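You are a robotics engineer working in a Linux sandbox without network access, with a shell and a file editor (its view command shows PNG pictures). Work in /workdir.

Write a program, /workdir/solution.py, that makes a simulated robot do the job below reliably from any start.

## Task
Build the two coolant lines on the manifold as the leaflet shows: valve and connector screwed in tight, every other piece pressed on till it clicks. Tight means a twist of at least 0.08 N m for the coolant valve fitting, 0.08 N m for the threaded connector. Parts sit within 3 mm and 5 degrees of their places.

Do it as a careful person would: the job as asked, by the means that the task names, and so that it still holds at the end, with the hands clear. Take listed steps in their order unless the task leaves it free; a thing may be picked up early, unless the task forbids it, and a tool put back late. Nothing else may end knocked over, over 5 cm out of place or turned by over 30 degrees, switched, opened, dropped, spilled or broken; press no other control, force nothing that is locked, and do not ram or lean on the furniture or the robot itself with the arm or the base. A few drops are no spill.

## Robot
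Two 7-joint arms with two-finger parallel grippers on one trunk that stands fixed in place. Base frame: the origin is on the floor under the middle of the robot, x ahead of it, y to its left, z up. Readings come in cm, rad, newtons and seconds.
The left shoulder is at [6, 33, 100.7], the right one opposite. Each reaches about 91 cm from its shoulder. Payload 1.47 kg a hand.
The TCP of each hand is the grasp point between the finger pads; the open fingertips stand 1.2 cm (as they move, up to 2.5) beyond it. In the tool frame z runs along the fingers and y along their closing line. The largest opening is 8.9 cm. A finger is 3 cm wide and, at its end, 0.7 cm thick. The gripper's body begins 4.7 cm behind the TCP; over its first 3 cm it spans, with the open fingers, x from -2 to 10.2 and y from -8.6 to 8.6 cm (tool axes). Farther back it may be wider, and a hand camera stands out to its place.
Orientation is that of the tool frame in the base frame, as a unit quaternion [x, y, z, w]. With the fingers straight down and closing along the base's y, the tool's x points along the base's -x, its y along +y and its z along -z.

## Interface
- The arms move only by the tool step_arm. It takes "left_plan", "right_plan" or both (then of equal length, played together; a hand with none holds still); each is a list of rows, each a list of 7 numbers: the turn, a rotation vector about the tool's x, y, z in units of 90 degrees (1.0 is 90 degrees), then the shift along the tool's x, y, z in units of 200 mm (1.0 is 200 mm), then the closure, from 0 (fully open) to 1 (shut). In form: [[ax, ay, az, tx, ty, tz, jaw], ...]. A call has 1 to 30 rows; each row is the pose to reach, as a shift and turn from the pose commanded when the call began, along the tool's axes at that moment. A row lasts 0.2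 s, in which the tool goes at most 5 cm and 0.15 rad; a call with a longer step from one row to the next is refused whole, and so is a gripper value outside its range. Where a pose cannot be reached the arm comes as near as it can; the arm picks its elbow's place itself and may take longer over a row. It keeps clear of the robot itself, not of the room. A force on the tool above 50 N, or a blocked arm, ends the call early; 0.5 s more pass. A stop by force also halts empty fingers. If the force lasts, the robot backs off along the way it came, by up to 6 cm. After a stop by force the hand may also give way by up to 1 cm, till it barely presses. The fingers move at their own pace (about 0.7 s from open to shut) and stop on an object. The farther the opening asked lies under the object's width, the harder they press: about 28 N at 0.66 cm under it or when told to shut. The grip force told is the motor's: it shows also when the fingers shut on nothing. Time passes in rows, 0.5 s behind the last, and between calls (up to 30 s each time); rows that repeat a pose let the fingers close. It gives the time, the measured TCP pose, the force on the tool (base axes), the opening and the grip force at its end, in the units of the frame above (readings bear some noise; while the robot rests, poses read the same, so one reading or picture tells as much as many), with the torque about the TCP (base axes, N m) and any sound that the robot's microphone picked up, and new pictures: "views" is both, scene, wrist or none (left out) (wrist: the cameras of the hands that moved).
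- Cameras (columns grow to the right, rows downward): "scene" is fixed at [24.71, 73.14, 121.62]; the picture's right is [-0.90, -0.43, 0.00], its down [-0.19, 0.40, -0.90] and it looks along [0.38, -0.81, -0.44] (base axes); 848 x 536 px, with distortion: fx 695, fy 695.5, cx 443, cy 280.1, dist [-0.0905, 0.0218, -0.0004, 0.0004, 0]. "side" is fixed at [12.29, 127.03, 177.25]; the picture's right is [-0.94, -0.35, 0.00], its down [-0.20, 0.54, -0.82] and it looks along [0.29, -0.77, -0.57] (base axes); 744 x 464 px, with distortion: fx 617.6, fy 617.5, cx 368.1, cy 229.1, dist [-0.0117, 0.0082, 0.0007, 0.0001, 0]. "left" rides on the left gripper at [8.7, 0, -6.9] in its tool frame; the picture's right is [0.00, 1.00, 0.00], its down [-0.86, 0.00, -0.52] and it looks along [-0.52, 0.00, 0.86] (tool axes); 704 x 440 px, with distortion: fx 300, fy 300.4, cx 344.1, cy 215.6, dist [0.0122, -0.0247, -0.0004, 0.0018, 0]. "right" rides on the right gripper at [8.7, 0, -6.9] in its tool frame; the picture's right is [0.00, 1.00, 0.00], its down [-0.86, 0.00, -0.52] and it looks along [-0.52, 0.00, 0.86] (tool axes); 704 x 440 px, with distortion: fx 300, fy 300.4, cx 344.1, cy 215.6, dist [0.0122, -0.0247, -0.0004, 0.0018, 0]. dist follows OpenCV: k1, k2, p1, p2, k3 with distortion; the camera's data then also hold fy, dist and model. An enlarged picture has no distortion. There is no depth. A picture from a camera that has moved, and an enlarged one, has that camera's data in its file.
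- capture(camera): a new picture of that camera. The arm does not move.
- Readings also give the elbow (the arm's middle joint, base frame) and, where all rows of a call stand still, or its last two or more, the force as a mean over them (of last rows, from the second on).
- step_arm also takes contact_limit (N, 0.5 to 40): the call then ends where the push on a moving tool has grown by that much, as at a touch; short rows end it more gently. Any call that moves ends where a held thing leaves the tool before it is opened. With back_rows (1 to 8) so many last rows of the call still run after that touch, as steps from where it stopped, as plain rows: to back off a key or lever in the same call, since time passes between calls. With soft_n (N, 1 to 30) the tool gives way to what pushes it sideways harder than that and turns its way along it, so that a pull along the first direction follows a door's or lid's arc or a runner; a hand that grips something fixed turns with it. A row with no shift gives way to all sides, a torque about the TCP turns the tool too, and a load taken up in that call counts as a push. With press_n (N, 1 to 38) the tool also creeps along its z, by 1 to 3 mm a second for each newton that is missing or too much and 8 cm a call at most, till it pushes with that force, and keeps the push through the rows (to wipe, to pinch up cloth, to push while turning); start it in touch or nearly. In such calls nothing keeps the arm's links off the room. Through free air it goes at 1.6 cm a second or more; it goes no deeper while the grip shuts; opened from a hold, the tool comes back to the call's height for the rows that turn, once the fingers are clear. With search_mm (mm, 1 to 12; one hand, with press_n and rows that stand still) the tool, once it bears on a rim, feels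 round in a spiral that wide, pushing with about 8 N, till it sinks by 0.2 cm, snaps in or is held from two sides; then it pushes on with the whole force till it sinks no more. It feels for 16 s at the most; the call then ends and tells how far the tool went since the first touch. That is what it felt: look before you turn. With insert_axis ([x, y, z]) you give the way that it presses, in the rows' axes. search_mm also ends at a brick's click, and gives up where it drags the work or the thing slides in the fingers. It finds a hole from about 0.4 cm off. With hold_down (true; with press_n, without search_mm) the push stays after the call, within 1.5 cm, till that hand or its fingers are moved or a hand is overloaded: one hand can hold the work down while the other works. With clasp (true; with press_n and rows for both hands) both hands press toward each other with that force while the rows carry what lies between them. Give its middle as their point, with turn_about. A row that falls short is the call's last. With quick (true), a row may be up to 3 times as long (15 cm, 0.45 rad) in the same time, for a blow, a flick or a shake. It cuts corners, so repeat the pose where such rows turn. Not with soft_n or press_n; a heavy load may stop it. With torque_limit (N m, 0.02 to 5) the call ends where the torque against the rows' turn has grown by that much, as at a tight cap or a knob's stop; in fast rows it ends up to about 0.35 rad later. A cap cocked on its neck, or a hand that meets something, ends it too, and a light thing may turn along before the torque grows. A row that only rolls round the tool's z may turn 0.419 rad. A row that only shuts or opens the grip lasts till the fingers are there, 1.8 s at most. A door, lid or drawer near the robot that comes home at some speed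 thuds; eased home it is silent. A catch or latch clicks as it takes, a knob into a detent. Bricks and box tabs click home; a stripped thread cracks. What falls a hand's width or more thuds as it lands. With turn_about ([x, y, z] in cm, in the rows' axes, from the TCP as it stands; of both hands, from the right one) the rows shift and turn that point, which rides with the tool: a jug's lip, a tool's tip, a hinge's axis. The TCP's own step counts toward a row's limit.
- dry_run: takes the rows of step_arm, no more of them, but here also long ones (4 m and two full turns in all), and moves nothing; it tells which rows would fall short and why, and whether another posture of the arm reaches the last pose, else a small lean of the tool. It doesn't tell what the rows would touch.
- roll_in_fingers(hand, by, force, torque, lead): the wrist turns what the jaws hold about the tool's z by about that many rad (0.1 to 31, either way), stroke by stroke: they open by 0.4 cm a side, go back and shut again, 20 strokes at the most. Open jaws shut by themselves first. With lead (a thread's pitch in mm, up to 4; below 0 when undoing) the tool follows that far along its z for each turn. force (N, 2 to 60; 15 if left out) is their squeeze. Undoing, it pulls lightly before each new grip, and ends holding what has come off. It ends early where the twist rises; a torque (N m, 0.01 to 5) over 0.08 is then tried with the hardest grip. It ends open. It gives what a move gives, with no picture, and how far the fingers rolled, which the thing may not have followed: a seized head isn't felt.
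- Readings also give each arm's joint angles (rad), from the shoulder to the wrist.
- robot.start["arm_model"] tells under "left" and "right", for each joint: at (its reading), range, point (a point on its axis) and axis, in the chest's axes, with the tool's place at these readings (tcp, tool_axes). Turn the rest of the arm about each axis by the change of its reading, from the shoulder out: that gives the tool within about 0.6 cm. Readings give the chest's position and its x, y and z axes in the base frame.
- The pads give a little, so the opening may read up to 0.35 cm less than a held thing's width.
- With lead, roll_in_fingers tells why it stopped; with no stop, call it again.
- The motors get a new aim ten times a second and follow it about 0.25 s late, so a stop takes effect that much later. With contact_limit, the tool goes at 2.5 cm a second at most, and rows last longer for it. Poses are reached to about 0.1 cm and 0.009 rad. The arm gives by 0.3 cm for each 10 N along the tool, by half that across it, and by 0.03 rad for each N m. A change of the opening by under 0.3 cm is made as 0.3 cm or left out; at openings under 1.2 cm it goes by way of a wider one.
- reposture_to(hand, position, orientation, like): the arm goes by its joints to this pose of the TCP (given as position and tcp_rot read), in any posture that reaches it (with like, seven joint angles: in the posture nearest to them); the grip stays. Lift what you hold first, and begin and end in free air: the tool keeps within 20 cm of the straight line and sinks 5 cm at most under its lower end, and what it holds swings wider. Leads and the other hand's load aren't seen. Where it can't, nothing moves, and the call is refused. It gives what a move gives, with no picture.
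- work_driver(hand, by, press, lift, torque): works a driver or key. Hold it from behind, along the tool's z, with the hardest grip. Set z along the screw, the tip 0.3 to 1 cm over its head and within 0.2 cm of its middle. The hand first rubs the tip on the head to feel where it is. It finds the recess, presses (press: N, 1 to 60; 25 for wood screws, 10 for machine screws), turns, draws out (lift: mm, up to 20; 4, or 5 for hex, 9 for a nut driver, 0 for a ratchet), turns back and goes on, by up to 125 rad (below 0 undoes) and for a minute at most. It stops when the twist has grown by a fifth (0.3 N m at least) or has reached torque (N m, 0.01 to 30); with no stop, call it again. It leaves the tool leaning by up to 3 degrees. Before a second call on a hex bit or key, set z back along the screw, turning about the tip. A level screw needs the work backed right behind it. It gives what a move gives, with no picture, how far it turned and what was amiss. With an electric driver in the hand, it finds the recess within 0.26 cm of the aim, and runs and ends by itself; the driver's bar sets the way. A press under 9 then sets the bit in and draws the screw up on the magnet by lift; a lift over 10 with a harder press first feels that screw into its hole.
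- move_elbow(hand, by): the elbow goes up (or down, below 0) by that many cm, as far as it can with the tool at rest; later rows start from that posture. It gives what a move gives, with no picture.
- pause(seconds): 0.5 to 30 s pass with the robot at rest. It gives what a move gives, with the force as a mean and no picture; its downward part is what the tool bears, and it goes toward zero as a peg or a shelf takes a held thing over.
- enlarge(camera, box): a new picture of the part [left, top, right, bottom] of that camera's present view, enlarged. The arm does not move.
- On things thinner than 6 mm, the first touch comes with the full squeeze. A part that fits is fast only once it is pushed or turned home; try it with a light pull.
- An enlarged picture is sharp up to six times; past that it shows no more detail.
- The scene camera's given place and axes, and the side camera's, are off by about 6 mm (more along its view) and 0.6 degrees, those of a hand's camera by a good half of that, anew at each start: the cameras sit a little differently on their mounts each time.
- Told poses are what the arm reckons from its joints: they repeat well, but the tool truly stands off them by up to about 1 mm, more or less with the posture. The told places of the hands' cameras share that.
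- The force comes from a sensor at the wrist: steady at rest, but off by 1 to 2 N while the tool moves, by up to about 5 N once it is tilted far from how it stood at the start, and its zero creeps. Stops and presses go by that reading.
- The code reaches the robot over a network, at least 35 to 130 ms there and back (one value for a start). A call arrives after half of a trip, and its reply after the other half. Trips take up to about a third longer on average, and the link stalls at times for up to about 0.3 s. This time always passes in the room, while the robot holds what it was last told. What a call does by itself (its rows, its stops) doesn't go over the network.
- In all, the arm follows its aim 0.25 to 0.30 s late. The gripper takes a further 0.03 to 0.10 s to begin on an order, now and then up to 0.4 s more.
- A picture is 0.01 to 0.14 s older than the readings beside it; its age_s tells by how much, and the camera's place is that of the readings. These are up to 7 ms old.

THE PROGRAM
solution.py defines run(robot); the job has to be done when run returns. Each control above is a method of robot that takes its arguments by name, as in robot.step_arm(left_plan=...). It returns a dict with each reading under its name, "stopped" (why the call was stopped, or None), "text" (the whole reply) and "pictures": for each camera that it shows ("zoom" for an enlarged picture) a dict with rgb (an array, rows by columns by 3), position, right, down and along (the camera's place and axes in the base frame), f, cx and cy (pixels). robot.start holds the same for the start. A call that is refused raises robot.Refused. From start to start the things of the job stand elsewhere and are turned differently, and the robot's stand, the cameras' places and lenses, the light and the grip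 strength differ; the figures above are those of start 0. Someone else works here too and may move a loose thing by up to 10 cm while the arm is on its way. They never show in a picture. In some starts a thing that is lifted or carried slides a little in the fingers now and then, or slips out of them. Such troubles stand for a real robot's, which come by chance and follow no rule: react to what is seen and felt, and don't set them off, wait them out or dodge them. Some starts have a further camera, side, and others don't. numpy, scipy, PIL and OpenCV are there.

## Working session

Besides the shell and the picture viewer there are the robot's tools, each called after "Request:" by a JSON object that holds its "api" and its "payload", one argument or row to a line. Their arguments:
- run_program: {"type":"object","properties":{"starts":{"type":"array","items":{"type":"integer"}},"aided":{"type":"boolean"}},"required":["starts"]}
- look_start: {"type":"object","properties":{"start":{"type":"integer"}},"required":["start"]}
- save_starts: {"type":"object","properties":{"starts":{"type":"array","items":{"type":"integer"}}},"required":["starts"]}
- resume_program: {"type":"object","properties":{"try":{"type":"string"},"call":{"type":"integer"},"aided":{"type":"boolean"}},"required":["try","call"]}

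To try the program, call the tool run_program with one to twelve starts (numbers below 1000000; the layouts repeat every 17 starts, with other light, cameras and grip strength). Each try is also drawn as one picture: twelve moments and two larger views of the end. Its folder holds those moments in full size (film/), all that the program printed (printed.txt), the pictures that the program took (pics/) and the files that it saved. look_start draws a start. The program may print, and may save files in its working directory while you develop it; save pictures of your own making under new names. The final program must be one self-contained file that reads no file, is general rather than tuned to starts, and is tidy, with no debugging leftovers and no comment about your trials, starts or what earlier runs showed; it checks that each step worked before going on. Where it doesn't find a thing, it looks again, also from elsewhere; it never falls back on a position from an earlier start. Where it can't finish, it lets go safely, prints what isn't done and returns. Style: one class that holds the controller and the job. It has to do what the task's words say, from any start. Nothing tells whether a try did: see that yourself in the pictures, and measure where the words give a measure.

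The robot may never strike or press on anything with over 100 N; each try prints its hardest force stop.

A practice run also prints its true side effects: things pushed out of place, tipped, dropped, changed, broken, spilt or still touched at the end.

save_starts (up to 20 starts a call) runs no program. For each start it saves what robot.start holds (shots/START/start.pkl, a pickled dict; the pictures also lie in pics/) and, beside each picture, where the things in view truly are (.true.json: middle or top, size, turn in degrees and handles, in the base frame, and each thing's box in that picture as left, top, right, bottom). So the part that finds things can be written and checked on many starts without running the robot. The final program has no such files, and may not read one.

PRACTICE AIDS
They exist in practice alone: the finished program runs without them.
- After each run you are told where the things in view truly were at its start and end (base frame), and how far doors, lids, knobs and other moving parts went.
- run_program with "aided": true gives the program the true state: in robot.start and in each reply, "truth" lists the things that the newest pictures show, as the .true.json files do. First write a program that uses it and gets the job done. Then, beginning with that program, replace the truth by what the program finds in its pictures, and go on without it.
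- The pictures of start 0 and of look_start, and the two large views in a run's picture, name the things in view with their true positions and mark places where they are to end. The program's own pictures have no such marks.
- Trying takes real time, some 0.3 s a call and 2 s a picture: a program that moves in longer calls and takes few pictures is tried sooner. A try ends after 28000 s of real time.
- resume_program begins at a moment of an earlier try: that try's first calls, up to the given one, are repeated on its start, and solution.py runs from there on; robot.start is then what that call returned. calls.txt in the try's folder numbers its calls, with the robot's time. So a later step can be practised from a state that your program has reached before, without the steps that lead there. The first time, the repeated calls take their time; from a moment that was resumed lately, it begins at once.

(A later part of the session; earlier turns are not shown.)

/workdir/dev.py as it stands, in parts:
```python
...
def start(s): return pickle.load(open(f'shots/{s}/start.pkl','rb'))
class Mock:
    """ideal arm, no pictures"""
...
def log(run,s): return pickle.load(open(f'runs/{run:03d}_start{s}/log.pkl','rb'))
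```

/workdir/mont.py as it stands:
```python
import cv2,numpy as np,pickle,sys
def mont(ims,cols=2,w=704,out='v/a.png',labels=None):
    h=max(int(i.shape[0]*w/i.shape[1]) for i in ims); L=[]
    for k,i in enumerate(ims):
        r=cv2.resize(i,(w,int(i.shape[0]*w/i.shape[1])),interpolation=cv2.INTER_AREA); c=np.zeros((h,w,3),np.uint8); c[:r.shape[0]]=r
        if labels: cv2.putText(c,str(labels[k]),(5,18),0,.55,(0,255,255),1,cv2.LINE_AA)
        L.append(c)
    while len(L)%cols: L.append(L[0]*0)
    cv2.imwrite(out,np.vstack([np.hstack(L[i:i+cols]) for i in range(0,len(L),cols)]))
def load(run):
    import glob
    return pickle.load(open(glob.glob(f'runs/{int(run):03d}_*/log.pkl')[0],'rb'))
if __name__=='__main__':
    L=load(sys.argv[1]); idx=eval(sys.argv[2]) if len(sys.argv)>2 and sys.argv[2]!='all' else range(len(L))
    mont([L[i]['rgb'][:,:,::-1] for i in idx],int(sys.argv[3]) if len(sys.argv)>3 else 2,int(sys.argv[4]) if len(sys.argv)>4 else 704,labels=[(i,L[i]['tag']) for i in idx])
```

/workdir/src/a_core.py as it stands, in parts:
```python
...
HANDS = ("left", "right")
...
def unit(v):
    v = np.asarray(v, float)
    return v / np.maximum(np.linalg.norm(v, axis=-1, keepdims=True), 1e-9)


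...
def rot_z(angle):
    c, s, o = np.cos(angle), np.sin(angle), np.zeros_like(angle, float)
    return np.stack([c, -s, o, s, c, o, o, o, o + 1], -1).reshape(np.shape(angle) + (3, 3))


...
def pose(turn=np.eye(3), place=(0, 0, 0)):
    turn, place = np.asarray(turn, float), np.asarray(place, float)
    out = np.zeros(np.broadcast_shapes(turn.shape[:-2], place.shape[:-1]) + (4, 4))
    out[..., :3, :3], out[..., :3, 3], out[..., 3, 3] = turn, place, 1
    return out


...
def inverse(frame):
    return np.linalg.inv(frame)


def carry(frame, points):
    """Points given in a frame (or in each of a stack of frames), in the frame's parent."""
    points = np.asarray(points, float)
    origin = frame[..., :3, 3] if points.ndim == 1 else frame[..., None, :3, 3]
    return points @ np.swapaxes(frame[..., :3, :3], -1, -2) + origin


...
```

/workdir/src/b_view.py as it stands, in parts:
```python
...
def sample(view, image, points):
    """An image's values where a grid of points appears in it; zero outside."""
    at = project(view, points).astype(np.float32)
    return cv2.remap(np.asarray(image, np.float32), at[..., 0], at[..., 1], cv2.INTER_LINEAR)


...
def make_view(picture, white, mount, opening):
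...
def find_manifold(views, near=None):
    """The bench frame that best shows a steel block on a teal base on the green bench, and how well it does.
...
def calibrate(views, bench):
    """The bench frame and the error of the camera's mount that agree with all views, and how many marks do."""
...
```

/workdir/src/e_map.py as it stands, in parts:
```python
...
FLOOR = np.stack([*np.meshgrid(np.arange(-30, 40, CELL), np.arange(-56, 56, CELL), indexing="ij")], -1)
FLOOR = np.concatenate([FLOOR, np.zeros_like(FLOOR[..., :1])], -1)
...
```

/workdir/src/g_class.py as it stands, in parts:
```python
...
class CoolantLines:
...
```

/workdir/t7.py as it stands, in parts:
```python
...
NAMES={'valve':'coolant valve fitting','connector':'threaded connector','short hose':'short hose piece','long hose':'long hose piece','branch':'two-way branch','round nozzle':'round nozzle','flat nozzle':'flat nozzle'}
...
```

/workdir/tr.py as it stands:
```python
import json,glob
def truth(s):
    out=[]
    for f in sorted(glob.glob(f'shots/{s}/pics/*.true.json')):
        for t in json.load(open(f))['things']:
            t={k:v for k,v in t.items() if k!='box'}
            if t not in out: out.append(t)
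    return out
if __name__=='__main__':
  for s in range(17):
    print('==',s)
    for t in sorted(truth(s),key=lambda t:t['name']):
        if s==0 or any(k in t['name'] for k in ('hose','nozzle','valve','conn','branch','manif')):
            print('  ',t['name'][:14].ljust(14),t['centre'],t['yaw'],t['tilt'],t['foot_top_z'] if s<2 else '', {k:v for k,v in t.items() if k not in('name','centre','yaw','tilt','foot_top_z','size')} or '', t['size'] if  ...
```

```bash
cd /workdir && cat src/e_map.py src/g_class.py e6.py dev.py
```

```text
# ---------------------------------------------------------------- the height map of the bench

CELL = 0.2
CORNER = np.array([-30.0, -56.0])
FLOOR = np.stack([*np.meshgrid(np.arange(-30, 40, CELL), np.arange(-56, 56, CELL), indexing="ij")], -1)
FLOOR = np.concatenate([FLOOR, np.zeros_like(FLOOR[..., :1])], -1)
FINGER_MARGINS = (0.0, 0.2, 0.4, 0.7)
LEAFLET_SLOPE = 2.7


def disc(radius):
    ticks = np.arange(-int(radius + 0.01), int(radius + 0.01) + 1)
    return (np.hypot(*np.meshgrid(ticks, ticks)) <= radius + 0.3).astype(np.uint8)


def spread(heights, radius):
    return cv2.dilate(heights, disc(radius / CELL))


def lookup(image, points):
    cells = np.clip(((points[..., :2] - CORNER) / CELL + 0.5).astype(int), 0, np.array(image.shape) - 1)
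    return image[cells[..., 0], cells[..., 1]]


def headroom(heights, points):
    """The least height of each set of bench-frame points over a map."""
    return (points[..., 2] - lookup(heights, points)).min(-1)


def make_terrain(heights):
    """A height map, widened by the margins that fingers, hand and arm keep."""
    heights = heights.astype(np.float32)
    coarse = cv2.dilate(cv2.dilate(heights, np.ones((5, 5), np.uint8))[2::5, 2::5], disc(ARM_RADIUS / CELL / 5))
    return Record(fingers=[spread(heights, margin) for margin in FINGER_MARGINS], hand=spread(heights, 1.2),
                  passing=spread(heights, 2.2), arm=coarse.repeat(5, 0).repeat(5, 1))


def unmapped_bench():
    """What is assumed of a bench not yet looked at: low things all over it, and a leaflet at the back."""
    back, beside = FLOOR[..., 0], abs(FLOOR[..., 1])
    return np.where(back < -16, -50, np.maximum(np.where(beside < 26, 6, 11), (back - 14) * LEAFLET_SLOPE))


def bench_ends(views, bench):
    """How far the bench is seen to reach to the right and to the left."""
    along = np.arange(-90.0, 90.0)
    strip = carry(bench, np.stack(np.meshgrid(np.arange(-9.0, 20.0), along, [0.0]), -1)[:, :, 0])
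    seen = np.max([sample(view, is_bench(view.soft) & view.open, strip) for view in views], 0)
    along = along[(seen > 0.9).sum(1) >= 3]
    return np.array([along.min(), along.max()])


# ---------------------------------------------------------------- the job

class Setback(Exception):
    """A step did not work out; the scene is looked at anew."""


class CoolantLines:
    def __init__(self, robot):
        self.robot = robot
        self.state = dict(robot.start)
        pictures = robot.start["pictures"]
        self.arms = {hand: arm_geometry(robot.start, hand) for hand in HANDS}
        self.white = {hand: white_of(pictures[hand]["rgb"]) for hand in HANDS}
        self.lens = {hand: pictures[hand] for hand in HANDS}
        self.mount = {hand: np.zeros(7) for hand in HANDS}
        self.opening = {hand: WIDEST for hand in HANDS}
        self.first_views = [make_view(pictures[hand], self.white[hand], self.mount[hand], self.width(hand)) for hand in HANDS]
        self.active = None
        self.lane = None
        self.bench = None
        self.ground = unmapped_bench()
        self.terrain = make_terrain(self.ground)

    # ------------------------------------------------------------ readings and plain moves

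    def call(self, control, **arguments):
        reply = getattr(self.robot, control)(**arguments)
        self.state.update(reply)
        return reply

    def tool(self, hand):
        return pose(Rotation.from_quat(self.state[hand + "_tcp_rot"]).as_matrix(), self.state[hand + "_position"])

    def joints(self, hand):
        return np.array(self.state[hand + "_joint angles"])

    def width(self, hand):
        return self.state[hand + "_gripper_width"]

    def rows(self, hand, steps, **options):
        """Plays steps (a turn in rad and a shift in cm, in the tool's axes) with the present opening."""
        jaw = float(np.clip(1 - self.opening[hand] / WIDEST, 0, 1))
        plan = [[*map(float, np.asarray(step) / ([np.pi / 2] * 3 + [20] * 3)), jaw] for step in steps]
        return self.call("step_arm", **{hand + "_plan": plan}, **options)

    def grip(self, hand, opening):
        self.opening[hand] = opening
        self.rows(hand, np.zeros((2, 6)))

    def glide(self, hand, goal, stride=1.5, **options):
        """Moves the tool straight to a pose."""
        way = inverse(self.tool(hand)) @ goal
        turn, shift = rot_vector(way[:3, :3]), way[:3, 3]
        count = int(np.clip(np.ceil(max(length(shift) / stride, length(turn) / 0.1)), 1, 29))
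        shares = [*np.arange(1, count + 1) / count, 1]
        return self.rows(hand, np.outer(shares, [*turn, *shift]), **options)

    def look(self, hand, target=None, radius=None):
        """A picture from a hand's camera: all of it, or the part around a target."""
        lens = self.lens[hand]
        size = np.array(lens["rgb"].shape[1::-1])
        low, high = np.zeros(2), size
        if target is not None:
            seen = carry(inverse(self.tool(hand) @ CAMERA), target)
            middle = np.array([lens["cx"], lens["cy"]]) + lens["f"] * seen[:2] / max(seen[2], 1)
            half = np.minimum(lens["f"] * radius / max(seen[2], 1) * np.array([1.3, 1]), size / 2)
            middle = np.clip(middle, half, size - half)
            low, high = middle - half, middle + half
        picture = self.robot.enlarge(camera=hand, box=[int(v) for v in (*low, *high)])["pictures"]["zoom"]
        view = make_view(picture, self.white[hand], self.mount[hand], self.width(hand))
        view.hand = hand
        return view

    # ------------------------------------------------------------ postures and routes

    def on_bench(self, points):
        return carry(inverse(self.bench), points)

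    def set_lane(self, trust):
        """The arms stay within the bench's ends, where walls may stand, or at least no farther out than they are."""
        own = [self.on_bench(forward(self.arms[hand], self.joints(hand))[1])[:, 1] for hand in HANDS]
        own = np.concatenate([*own, [self.on_bench(arm.shoulder)[1] for arm in self.arms.values()]])
        right, left = trust * bench_ends(self.first_views, self.bench) + [9.5, -9.5]
        self.lane = min(right, own.min() - 1.5), max(left, own.max() + 1.5)

    def arm_room(self, hand, joints):
        """The room to spare between an arm and the bench, its ends, the robot's trunk and the other arm."""
        arm, other = self.arms[hand], HANDS[hand == "left"]
        tools, balls = forward(arm, joints)
        local = self.on_bench(balls)
        ends = np.minimum(local[..., 1] - self.lane[0], self.lane[1] - local[..., 1])
        platform = np.maximum(balls[..., 0] - PLATFORM_FRONT, balls[..., 2] - PLATFORM_TOP - 2) - ARM_RADIUS
        trunk = length(balls[..., 5:, :2] - arm.shoulder[:2]) - 17
        their_tool, theirs = forward(self.arms[other], self.joints(other))
        spine = [(0, 0, -10), (7, 0, -8), (0, 0, -2)]
        mine, theirs = np.concatenate([balls, carry(tools, spine)], -2), np.vstack([theirs, carry(their_tool, spine)])
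        apart = length(mine[..., None, :] - theirs).min(-1) - 2 * ARM_RADIUS - 3
        return np.minimum(headroom(self.terrain.arm, local) - ARM_RADIUS,
                          np.concatenate([ends, platform, trunk, apart], -1).min(-1))

    def posture(self, hand, tool, near=None):
        """The easiest clear posture for a tool pose and its cost, or None."""
        joints = postures(self.arms[hand], tool)
        cost = strain(self.arms[hand], joints)
        if near is not None:
            cost = cost + 0.15 * length(joints - near)
        order = np.argsort(cost)[:40]
        order = order[self.arm_room(hand, joints[order]) > 0] if len(order) else order
        return Record(joints=joints[order[0]], cost=cost[order[0]]) if len(order) else None

    def hand_room(self, hand, joints, load):
        """How far the hand and its load pass over everything."""
        fingers, body = hand_points(round(self.width(hand), 1))
        points = np.vstack([fingers[::5], body, load])
        return headroom(self.terrain.passing, carry(inverse(self.bench) @ forward(self.arms[hand], joints)[0], points))

    def passable(self, hand, joints, load, room):
        return self.arm_room(hand, joints).min() > room[0] and self.hand_room(hand, joints, load).min() > room[1]

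    def route(self, hand, begin, end, load):
        """Postures from one to another that keep clear of everything, as low and straight as may be."""
        arm, ends = self.arms[hand], np.array([begin, end])
        first, last = forward(arm, ends)[0][:, :3, 3]
        room = min(-1, self.arm_room(hand, ends).min() - 0.5), min(1.5, self.hand_room(hand, ends, load).min() - 0.3)
        for rise, detour in product((0, 3, 6, 10, 15, 21), (None, -9)):
            level = max(first[2], last[2]) + rise if rise else -np.inf
            corners = np.array([first, first, (first + last) / 2, last, last])
            corners[1:4, 2] = np.maximum(corners[1:4, 2], level)
            if detour:
                corners[2] += (detour - self.on_bench(corners[2])[0]) * self.bench[:3, 0]
            share = np.array([0, 0, 0.5, 1, 1])
            effort = np.cumsum([0, *(length(np.diff(corners, axis=0)) / 2.5 + np.diff(share) * abs(end - begin).max() / 0.12)])
            at = np.linspace(0, effort[-1], int(effort[-1]) + 3)
            joints = begin + np.interp(at, effort, share)[:, None] * (end - begin)
            places = np.stack([np.interp(at, effort, column) for column in corners.T], -1)
            joints = steer(arm, joints, pose(forward(arm, joints)[0][:, :3, :3], places))
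            joints[[0, -1]] = ends
            if abs(np.diff(joints, axis=0)).max() < 0.5 and self.passable(hand, joints[1:], load, room):
                return self.shortened(hand, joints, load, room)
        return None

    def shortened(self, hand, joints, load, room):
        """The few postures of a route between which the arm may go straight by its joints."""
        places = forward(self.arms[hand], joints)[0][:, :3, 3]
        stops, here = [], 0
        while here < len(joints) - 1:
            for there in range(len(joints) - 1, here, -1):
                between = np.linspace(joints[here], joints[there], there - here + 2)[1:]
                way = forward(self.arms[hand], between)[0][:, :3, 3]
                stray = length(way[:, None] - places[here:there + 1]).min(1).max()
                sunk = min(places[here, 2], places[there, 2]) - way[:, 2].min()
                if stray < (2.5 if len(load) else 8) and sunk < 3.5 and self.passable(hand, between, load, room):
                    break
            stops.append(joints[there])
            here = there
        return stops

    def travel(self, hand, joints, load=np.zeros((0, 3))):
        """Takes the arm to a posture through free air."""
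        stops = self.route(hand, self.joints(hand), joints, load)
        if stops is None:
            raise Setback("no clear way for the arm")
        for stop in stops:
            tool = forward(self.arms[hand], stop)[0]
            reply = self.call("reposture_to", hand=hand, position=tool[:3, 3].tolist(), like=stop.tolist(),
                              orientation=Rotation.from_matrix(tool[:3, :3]).as_quat().tolist())
            if reply["stopped"] or length(self.tool(hand)[:3, 3] - tool[:3, 3]) > 1:
                raise Setback(f"the arm did not get through: {reply['stopped']}")

    def rest(self, hand):
        """Takes an arm out of the way, to beside its own shoulder."""
        shoulder = self.arms[hand].shoulder
        tool = pose(TOOL_DOWN, (shoulder[0] + 29, shoulder[1], self.bench[2, 3] + 30))
        if length(self.tool(hand)[:3, 3] - tool[:3, 3]) > 3:
            found = self.posture(hand, tool)
            if found is None:
                raise Setback("no room to rest the arm")
            self.travel(hand, found.joints)

    def use(self, hand):
        if self.active != hand:
            self.rest(HANDS[hand == "left"])
            self.active = hand

    def vantages(self, hand, target, distance):
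        """Postures from which the hand's camera sees a target clear of the fingers."""
        outward = target - self.arms[hand].shoulder
        headings = np.arctan2(outward[1], outward[0]), np.arctan2(self.bench[1, 0], self.bench[0, 0])
        found = []
        for heading, pitch, spin in product(headings, np.radians([0, 20, 40, 60, 80]), np.radians(np.arange(0, 360, 45))):
            turn = rot_z(heading) @ rot_y(-pitch) @ TOOL_DOWN @ rot_z(spin)
            sight = turn @ CAMERA[:3, :3] @ unit([0, -0.25, 1])
            tool = pose(turn, target - distance * sight - turn @ CAMERA[:3, 3])
            spot = self.posture(hand, tool, self.joints(hand)) if sight[2] < -0.45 else None
            if spot and self.hand_room(hand, spot.joints, np.zeros((0, 3))) > 1.5:
                found.append(Record(joints=spot.joints, cost=spot.cost, sight=sight, turn=turn))
        return found

    def view_from(self, hand, target, distance, sight):
        """Takes the camera to where it sees a target along about this direction."""
        self.use(hand)
        spots = self.vantages(hand, target, distance)
        if not spots:
            raise Setback("no place to look from")
        self.travel(hand, min(spots, key=lambda spot: spot.cost + 5 * angle_between(spot.sight, sight)).joints)

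import pickle,time
def run(robot):
    s=CoolantLines(robot); log=[]
    raw=robot.enlarge
    def enl(**k):
        r=raw(**k); p=dict(r['pictures']['zoom']); p['hand']=k['camera']; p['box']=k['box']; p['tag']=tag; p['w']=s.width(k['camera']); p['q']=s.joints(k['camera']); log.append(p); return r
    class W:
        def __getattr__(self,n): return enl if n=='enlarge' else getattr(robot,n)
    s.robot=W()
    s.bench,sc=find_manifold(s.first_views); O=s.bench[:3,3]; s.set_lane(.88); print(s.lane)
    hands=[h for h in HANDS if length((O-s.arms[h].shoulder)[:2])<78]
    try:
      for h in hands[::-1]:
        s.use(h); s.grip(h,WIDEST)
        spots=s.vantages(h,O+2*Z,20); ch=[min(spots,key=lambda p:p.cost+5*angle_between(p.sight,-Z))]
        for i in range(5):
            ch.append(max(spots,key=lambda p:min(length(rot_vector(p.turn@c.turn.T))+angle_between(p.sight,c.sight) for c in ch)-.5*p.cost))
        while ch:
            c=ch.pop(int(np.argmin([length(c.joints-s.joints(h)) for c in ch]))); s.travel(h,c.joints); tag='cal'; s.look(h,O+1.5*Z,8)
        s.set_lane(1)
        for (x,y,sx) in [(3,-22,0),(3,0,0),(3,22,0),(3,14,.55),(3,-14,.55)]:
            t=carry(s.bench,(x,y,0))
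            if h!=min(hands,key=lambda h:length(t-s.arms[h].shoulder)): continue
            s.view_from(h,t,30,s.bench[:3,:3]@[sx,0,-1]); tag='survey'; s.look(h)
            tag='half'; enl(camera=h,box=[0,0,400,300]); enl(camera=h,box=[304,0,704,300])
    finally:
      print(s.state['clock'],time.process_time())
      pickle.dump(dict(log=log,bench=s.bench,white=s.white),open('log.pkl','wb'))
import pickle,sys,time,glob,json,numpy as np
np.set_printoptions(precision=3,suppress=True,linewidth=160)
from tr import truth
from mont import mont
def src(pat='src/*.py'): return ''.join(open(f).read() for f in sorted(glob.glob(pat)))
def start(s): return pickle.load(open(f'shots/{s}/start.pkl','rb'))
class Mock:
    """ideal arm, no pictures"""
    def __init__(s,st,G): s.start=st; s.G=G; s.arms={h:G['arm_geometry'](st,h) for h in('left','right')}; s.n=0
    def reposture_to(s,hand,position,orientation,like):
        s.n+=1; return {'stopped':None,hand+'_position':position,hand+'_tcp_rot':orientation,hand+'_joint angles':like}
    def step_arm(s,**k): return {'stopped':None}
    def enlarge(s,camera,box): return {'pictures':{'zoom':s.start['pictures'][camera]}}
    Refused=RuntimeError
def log(run,s): return pickle.load(open(f'runs/{run:03d}_start{s}/log.pkl','rb'))
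```

```bash
cd /workdir; ls; ls runs; cat t7.py; cat t8.py; cat tr.py; cat mont.py
```

```text
c1.py
dev.py
e1.py
e2.py
e3.py
e4.py
e5.py
e6.py
kin0.py
kin1.py
mont.py
pics
rect.py
runs
shots
solution.py
src
start0
t1.py
t2.py
t3.py
t4.py
t5.py
t6.py
t7.py
t8.py
tr.py
v
xlib.py
002_start6
003_start15
004_start0
005_start0
006_start0
007_start0
008_start0
009_start0
010_start0
011_start0
012_start0
013_start0
014_start0
015_start0
016_start0
017_start0
018_start0
019_start0
019_start4
020_start0
020_start10
020_start11
020_start6
from dev import *
exec(src())
NAMES={'valve':'coolant valve fitting','connector':'threaded connector','short hose':'short hose piece','long hose':'long hose piece','branch':'two-way branch','round nozzle':'round nozzle','flat nozzle':'flat nozzle'}
ALLS=[VALVE,CONNECTOR,SHORT_HOSE,LONG_HOSE,BRANCH,ROUND_NOZZLE,ROUND_NOZZLE,FLAT_NOZZLE]
def cmp(parts,n):
    out=[]
    for p in parts:
        lo,hi=p.shape.solid.min(0),p.shape.solid.max(0); c=carry(p.frame,(lo+hi)/2)
        t=min((t for t in truth(n%17) if t['name']==NAMES[p.shape.name]),key=lambda t:length(c-t['centre']))
        out.append(f"{p.shape.name[:5]} {p.score:.2f} {length(c-t['centre']):.2f} {np.degrees(np.arccos(p.frame[2,2]))-t['tilt']:.0f}")
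    return len(parts),' | '.join(out)
if __name__=='__main__':
  for n in (0,6,10,11):
    D=log(20,n); M={}
    for h in HANDS:
        V=[make_view(p,D['white'][h],np.zeros(7),p['w']) for p in D['log'] if p['hand']==h and p['tag']=='cal']
        if V: B,M[h],k=calibrate(V,find_manifold(V,D['bench'])[0])
    for tag in('survey','half'):
        V=[make_view(p,D['white'][p['hand']],M[p['hand']],p['w']) for p in D['log'] if p['tag']==tag]; t=time.time()
        parts=find_parts(V,B,(FLOOR[...,0]<19)&(FLOOR[...,0]>-14)&(abs(FLOOR[...,1])<40),ALLS,[]); print(n,tag,round(time.time()-t,1),*cmp(parts,n))
from t7 import *
def crop(v,p,r=4.5):
    im=np.clip(v.rgb*1.6,0,255).astype(np.uint8)[:,:,::-1].copy(); c=carry(p.frame,p.shape.middle); k=r*v.focal/carry(v.from_base,c)[2]; u=project(v,c); z=150/k
    im=cv2.warpAffine(im,np.array([[z,0,150-z*u[0]],[0,z,150-z*u[1]]]),(300,300),flags=cv2.INTER_CUBIC)
    fl=(project(v,carry(p.frame,p.shape.points))-u)*z+150
    for cc in cv2.findContours(silhouette(p.shape,fl,(300,300)),cv2.RETR_LIST,1)[0]: cv2.polylines(im,[cc],True,(255,255,255),1)
    if p.shape.name=='valve': cv2.polylines(im,[cv2.convexHull(((project(v,carry(p.frame,HANDLE))-u)*z+150).astype(np.int32))],True,(0,255,255),1)
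    return im
def sees(v,p):
    u=project(v,carry(p.frame,p.shape.middle)); return 10<u[0]<694 and 10<u[1]<430
if __name__=='__main__':
  ims=[]
  for n in (0,6,11):
    D=log(20,n); M={}
    for h in HANDS:
        V=[make_view(p,D['white'][h],np.zeros(7),p['w']) for p in D['log'] if p['hand']==h and p['tag']=='cal']
        if V: B,M[h],k=calibrate(V,find_manifold(V,D['bench'])[0])
    V=[make_view(p,D['white'][p['hand']],M[p['hand']],p['w']) for p in D['log'] if p['tag']=='half']
    parts=find_parts(V,B,(FLOOR[...,0]<19)&(FLOOR[...,0]>-14)&(abs(FLOOR[...,1])<40),ALLS,[]); p=[p for p in parts if p.shape is VALVE][0]
    print(-p.frame[:3,1],cmp([p],n))
    c=[crop(v,p) for v in V if sees(v,p)][:5]; ims+=c+[c[0]*0]*(5-len(c))
  mont(ims,5,300)
import json,glob
def truth(s):
    out=[]
    for f in sorted(glob.glob(f'shots/{s}/pics/*.true.json')):
        for t in json.load(open(f))['things']:
            t={k:v for k,v in t.items() if k!='box'}
            if t not in out: out.append(t)
    return out
if __name__=='__main__':
  for s in range(17):
    print('==',s)
    for t in sorted(truth(s),key=lambda t:t['name']):
        if s==0 or any(k in t['name'] for k in ('hose','nozzle','valve','conn','branch','manif')):
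            print('  ',t['name'][:14].ljust(14),t['centre'],t['yaw'],t['tilt'],t['foot_top_z'] if s<2 else '', {k:v for k,v in t.items() if k not in('name','centre','yaw','tilt','foot_top_z','size')} or '', t['size'] if s==0 else '')
import cv2,numpy as np,pickle,sys
def mont(ims,cols=2,w=704,out='v/a.png',labels=None):
    h=max(int(i.shape[0]*w/i.shape[1]) for i in ims); L=[]
    for k,i in enumerate(ims):
        r=cv2.resize(i,(w,int(i.shape[0]*w/i.shape[1])),interpolation=cv2.INTER_AREA); c=np.zeros((h,w,3),np.uint8); c[:r.shape[0]]=r
        if labels: cv2.putText(c,str(labels[k]),(5,18),0,.55,(0,255,255),1,cv2.LINE_AA)
        L.append(c)
    while len(L)%cols: L.append(L[0]*0)
    cv2.imwrite(out,np.vstack([np.hstack(L[i:i+cols]) for i in range(0,len(L),cols)]))
def load(run):
    import glob
    return pickle.load(open(glob.glob(f'runs/{int(run):03d}_*/log.pkl')[0],'rb'))
if __name__=='__main__':
    L=load(sys.argv[1]); idx=eval(sys.argv[2]) if len(sys.argv)>2 and sys.argv[2]!='all' else range(len(L))
    mont([L[i]['rgb'][:,:,::-1] for i in idx],int(sys.argv[3]) if len(sys.argv)>3 else 2,int(sys.argv[4]) if len(sys.argv)>4 else 704,labels=[(i,L[i]['tag']) for i in idx])
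```

View /workdir/start0/pics/000_scene.png

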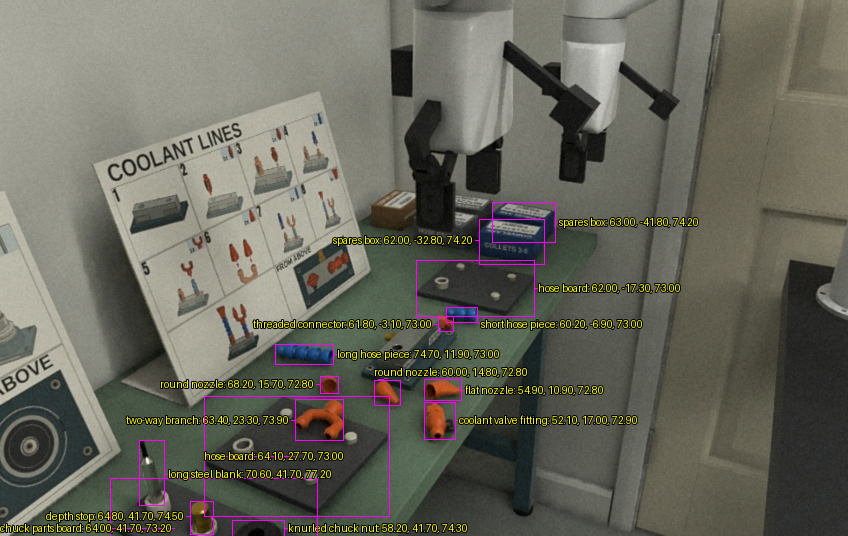

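```bash
cd /workdir && cat > t9.py <<'E'
from t7 import *
def load(run,n):
    D=log(run,n); M={}
    for h in HANDS:
        V=[make_view(p,D['white'][h],np.zeros(7),p['w']) for p in D['log'] if p['hand']==h and p['tag']=='cal']
        if V: B,M[h],k=calibrate(V,find_manifold(V,D['bench'])[0])
    return B,[make_view(p,D['white'][p['hand']],M[p['hand']],p['w']) for p in D['log'] if p['tag']=='survey']
if __name__=='__main__':
  ims=[]
  for n in (0,6,10,11):
    B,V=load(20,n); g=carry(B,FLOOR); 
    w=[sample(v,v.open,g)*(unit(v.eye-g)[...,2])**30 for v in V]
    im=sum(sample(v,v.rgb,g)*k[...,None] for v,k in zip(V,w))/(sum(w)[...,None]+1e-30)
    ims.append(np.clip(im[50:300][::-1,::-1,::-1]*1.5,0,255).astype(np.uint8))
  mont(ims,2,800)
E
python t9.py; python - <<'E'
from tr import truth
import numpy as np
for s in range(17):
    T=truth(s); m=[t for t in T if 'manifold' in t['name']]
    m=m[0] if m else None
    if not m: print(s,'no manifold', [t['name'] for t in T][:3]); continue
    a=np.radians(-45 if s in(4,6,7,9) else 0); R=np.array([[np.cos(a),np.sin(a)],[-np.sin(a),np.cos(a)]])
    print(s,m['centre'][:2],'; '.join(f"{t['name'][:11]} {np.round(R@(np.array(t['centre'][:2])-m['centre'][:2])).astype(int).tolist()}".replace(', ',',') for t in T if not any(k in t['name'] for k in('hose piece','nozzle','valve','conn','branch','manif'))))
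E
```

```text
0 no manifold ['coolant valve fitting', 'threaded connector', 'short hose piece']
1 no manifold ['coolant valve fitting', 'threaded connector', 'short hose piece']
2 no manifold ['coolant valve fitting', 'threaded connector', 'short hose piece']
3 no manifold ['coolant valve fitting', 'threaded connector', 'short hose piece']
4 no manifold ['coolant valve fitting', 'threaded connector', 'short hose piece']
5 no manifold ['coolant valve fitting', 'threaded connector', 'short hose piece']
6 no manifold ['coolant valve fitting', 'threaded connector', 'short hose piece']
7 no manifold ['coolant valve fitting', 'threaded connector', 'short hose piece']
8 no manifold ['coolant valve fitting', 'threaded connector', 'short hose piece']
9 no manifold ['coolant valve fitting', 'threaded connector', 'short hose piece']
10 no manifold ['coolant valve fitting', 'threaded connector', 'short hose piece']
11 no manifold ['coolant valve fitting', 'threaded connector', 'short hose piece']
12 no manifold ['coolant valve fitting', 'threaded connector', 'short hose piece']
13 no manifold ['coolant valve fitting', 'threaded connector', 'short hose piece']
14 no manifold ['coolant valve fitting', 'threaded connector', 'short hose piece']
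15 no manifold ['coolant valve fitting', 'threaded connector', 'short hose piece']
16 no manifold ['coolant valve fitting', 'threaded connector', 'short hose piece']
```

View /workdir/v/a.png

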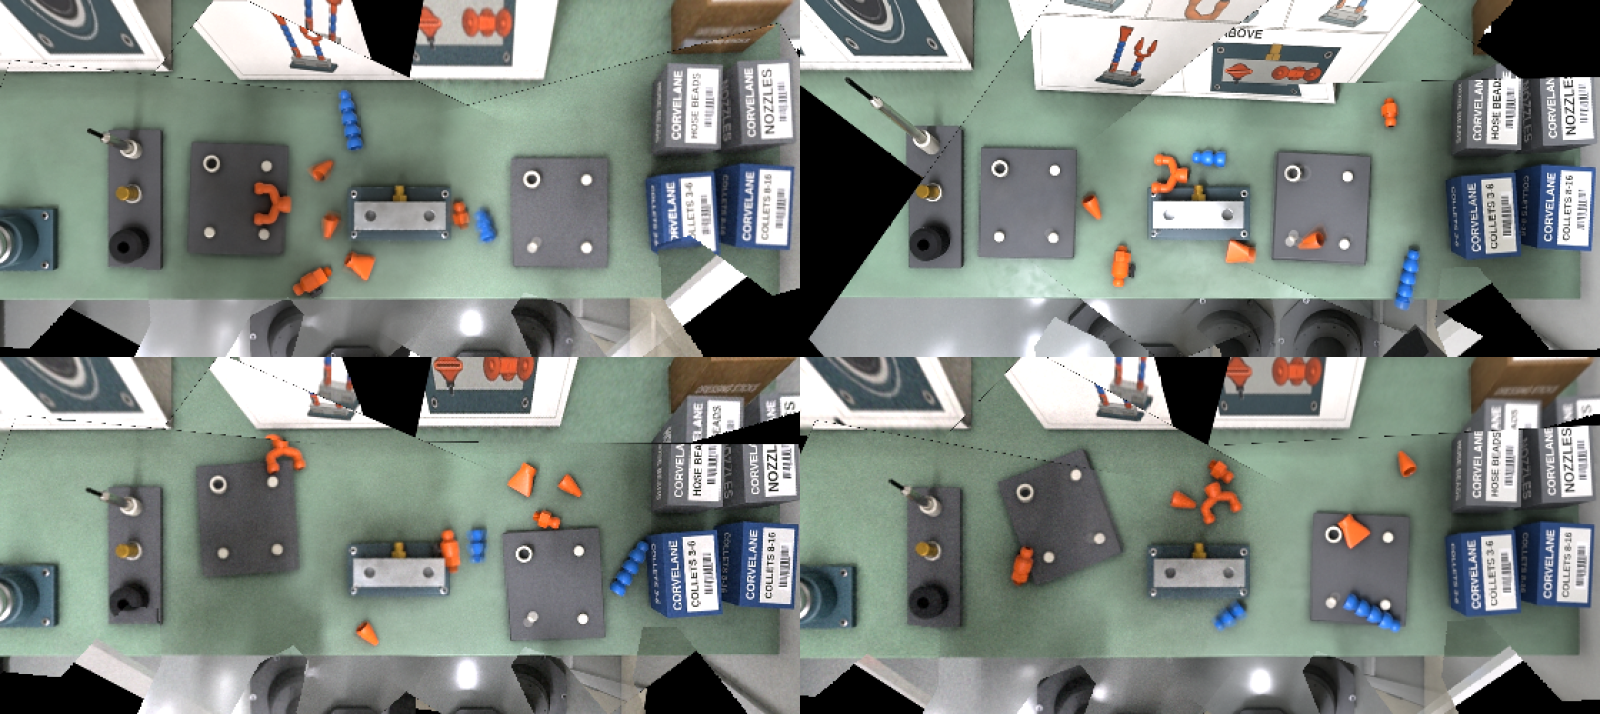

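```bash
cd /workdir && cat > t10.py <<'E'
from t7 import *
import os
if not os.path.exists('benches.pkl'):
    BB={}
    for s in range(17):
        st=start(s); c=CoolantLines(Mock(st,globals())); BB[s]=find_manifold(c.first_views)[0]
    pickle.dump(BB,open('benches.pkl','wb'))
BB=pickle.load(open('benches.pkl','rb'))
for s in range(17):
    o=np.round(BB[s][:3,3]); B=pose(rot_z(np.radians(-45.0 if s in(4,6,7,9) else 0.0)),o); I=inverse(B)
    print(s,o[:2].astype(int),' '.join(f"{[k for k,v in NAMES.items() if v==t['name']][0][:3]}({','.join(str(int(round(v))) for v in carry(I,t['centre'])[:2])};{t['centre'][2]-72:.1f};{t['tilt']:.0f})" for t in truth(s) if t['name'] in NAMES.values()))
print([(t['name'],t['centre'],t['size']) for t in truth(0) if t['name'] not in NAMES.values()])
E
python t10.py
```

```text
0 [63  5] val(-11,12;0.9;90) con(-1,-8;1.0;90) sho(-3,-12;1.0;91) bra(0,18;1.9;95) rou(5,11;0.8;106) rou(-3,10;0.8;106) lon(12,7;1.0;90) fla(-8,6;0.8;105)
1 [67  5] val(-11,14;0.9;90) con(-10,-9;1.0;90) sho(6,6;1.0;91) bra(14,13;0.9;95) rou(-6,-1;0.8;106) rou(-10,-25;0.8;106) lon(0,-11;1.0;90) fla(-6,5;0.8;105)
2 [63  0] val(11,22;0.9;90) con(-7,-4;1.0;90) sho(0,-10;1.0;91) bra(4,6;1.2;86) rou(-13,-7;0.8;106) rou(-2,-22;1.8;106) lon(11,-15;1.0;90) fla(9,-7;0.8;105)
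3 [ 61 -10] val(13,21;0.9;90) con(9,-4;1.0;90) sho(-8,24;1.0;91) bra(-7,-10;0.9;95) rou(14,0;0.8;106) rou(11,-12;0.8;106) lon(2,-25;2.0;90) fla(8,1;0.8;105)
4 [ 51 -37] val(-6,-1;1.2;90) con(4,-29;2.0;90) sho(-9,8;1.0;91) bra(9,6;0.9;95) rou(1,9;0.8;106) rou(-3,-11;0.8;106) lon(0,-21;2.0;90) fla(7,-13;0.8;105)
5 [65 -5] val(2,9;1.1;78) con(7,-31;1.0;90) sho(-8,15;1.0;91) bra(14,17;0.9;95) rou(-8,10;0.8;106) rou(4,-12;0.8;106) lon(2,-10;1.0;90) fla(10,-10;0.8;105)
6 [ 51 -37] val(-8,11;0.9;90) con(14,-26;1.0;90) sho(7,-1;1.0;91) bra(5,4;1.1;86) rou(0,15;0.8;106) rou(-4,-16;1.8;106) lon(-9,-29;1.0;90) fla(-6,-5;0.9;95)
7 [ 51 -37] val(11,2;0.9;90) con(6,13;1.0;90) sho(-1,32;1.0;91) bra(1,12;0.9;95) rou(11,20;0.8;106) rou(9,-16;1.8;106) lon(9,-10;1.5;103) fla(-11,12;0.8;105)
8 [62 -5] val(2,9;0.9;90) con(12,-8;1.0;90) sho(-9,23;2.0;90) bra(12,24;0.9;95) rou(-2,27;1.8;106) rou(18,-16;0.8;106) lon(8,-7;1.0;90) fla(10,-1;0.8;105)
9 [ 50 -36] val(-7,1;0.9;90) con(9,-15;1.2;70) sho(14,19;1.0;91) bra(2,-9;0.9;95) rou(-9,5;0.8;106) rou(15,-24;0.8;106) lon(14,-17;1.0;90) fla(6,9;0.8;105)
10 [68  5] val(2,-6;1.9;90) con(6,-21;1.0;90) sho(2,-11;1.0;91) bra(15,16;1.1;86) rou(-10,4;0.8;106) rou(10,-24;0.8;106) lon(-1,-32;1.0;90) fla(12,-18;0.8;105)
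11 [62  0] val(1,25;1.5;61) con(14,-3;1.0;90) sho(-6,-4;1.0;91) bra(10,-2;0.9;95) rou(10,2;0.8;106) rou(15,-28;0.8;106) lon(-6,-24;2.0;90) fla(6,-21;1.8;105)
12 [62 -9] val(6,-1;0.9;90) con(2,-10;1.0;90) sho(-9,29;1.4;78) bra(-9,-4;0.9;95) rou(1,13;0.8;106) rou(2,-15;0.8;106) lon(11,-21;1.0;90) fla(15,-28;0.8;105)
13 [62 -5] val(12,21;1.3;80) con(12,-20;1.0;90) sho(3,16;1.4;112) bra(0,24;1.9;95) rou(-2,9;0.8;106) rou(2,-12;0.8;106) lon(-9,-32;1.0;90) fla(9,-14;0.8;105)
14 [68  6] val(-5,10;0.9;90) con(-7,-7;1.0;90) sho(-11,30;1.0;91) bra(9,-10;0.9;95) rou(11,27;0.8;106) rou(-3,-9;0.8;106) lon(8,-29;1.0;90) fla(11,-22;0.8;105)
15 [67  5] val(6,4;0.9;90) con(-9,1;1.0;90) sho(-7,10;1.0;91) bra(4,-9;0.9;95) rou(10,8;0.8;106) rou(8,-32;0.8;106) lon(-2,-10;1.0;90) fla(-6,1;0.8;105)
16 [62  0] val(-7,0;0.9;90) con(14,9;1.0;90) sho(11,-10;1.0;91) bra(1,16;2.0;90) rou(15,14;0.8;106) rou(10,-4;0.8;106) lon(-5,-10;1.0;90) fla(-3,-30;0.9;95)
[('hose board', [62.0, -17.3, 73.0], [13.2, 15.0, 2.1]), ('hose board', [64.1, 27.7, 73.0], [13.2, 15.0, 2.1]), ('knurled chuck nut', [58.2, 41.7, 74.3], [4.2, 4.2, 2.6]), ('spares box', [62.0, -32.8, 74.2], [10.0, 6.5, 4.5]), ('depth stop', [64.8, 41.7, 74.5], [1.7, 1.7, 3.0]), ('chuck parts board', [64.0, 41.7, 73.2], [7.2, 19.0, 2.5]), ('long steel blank', [70.6, 41.7, 77.2], [1.2, 1.2, 8.5]), ('spares box', [63.0, -41.8, 74.2], [10.0, 6.5, 4.5])]
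```

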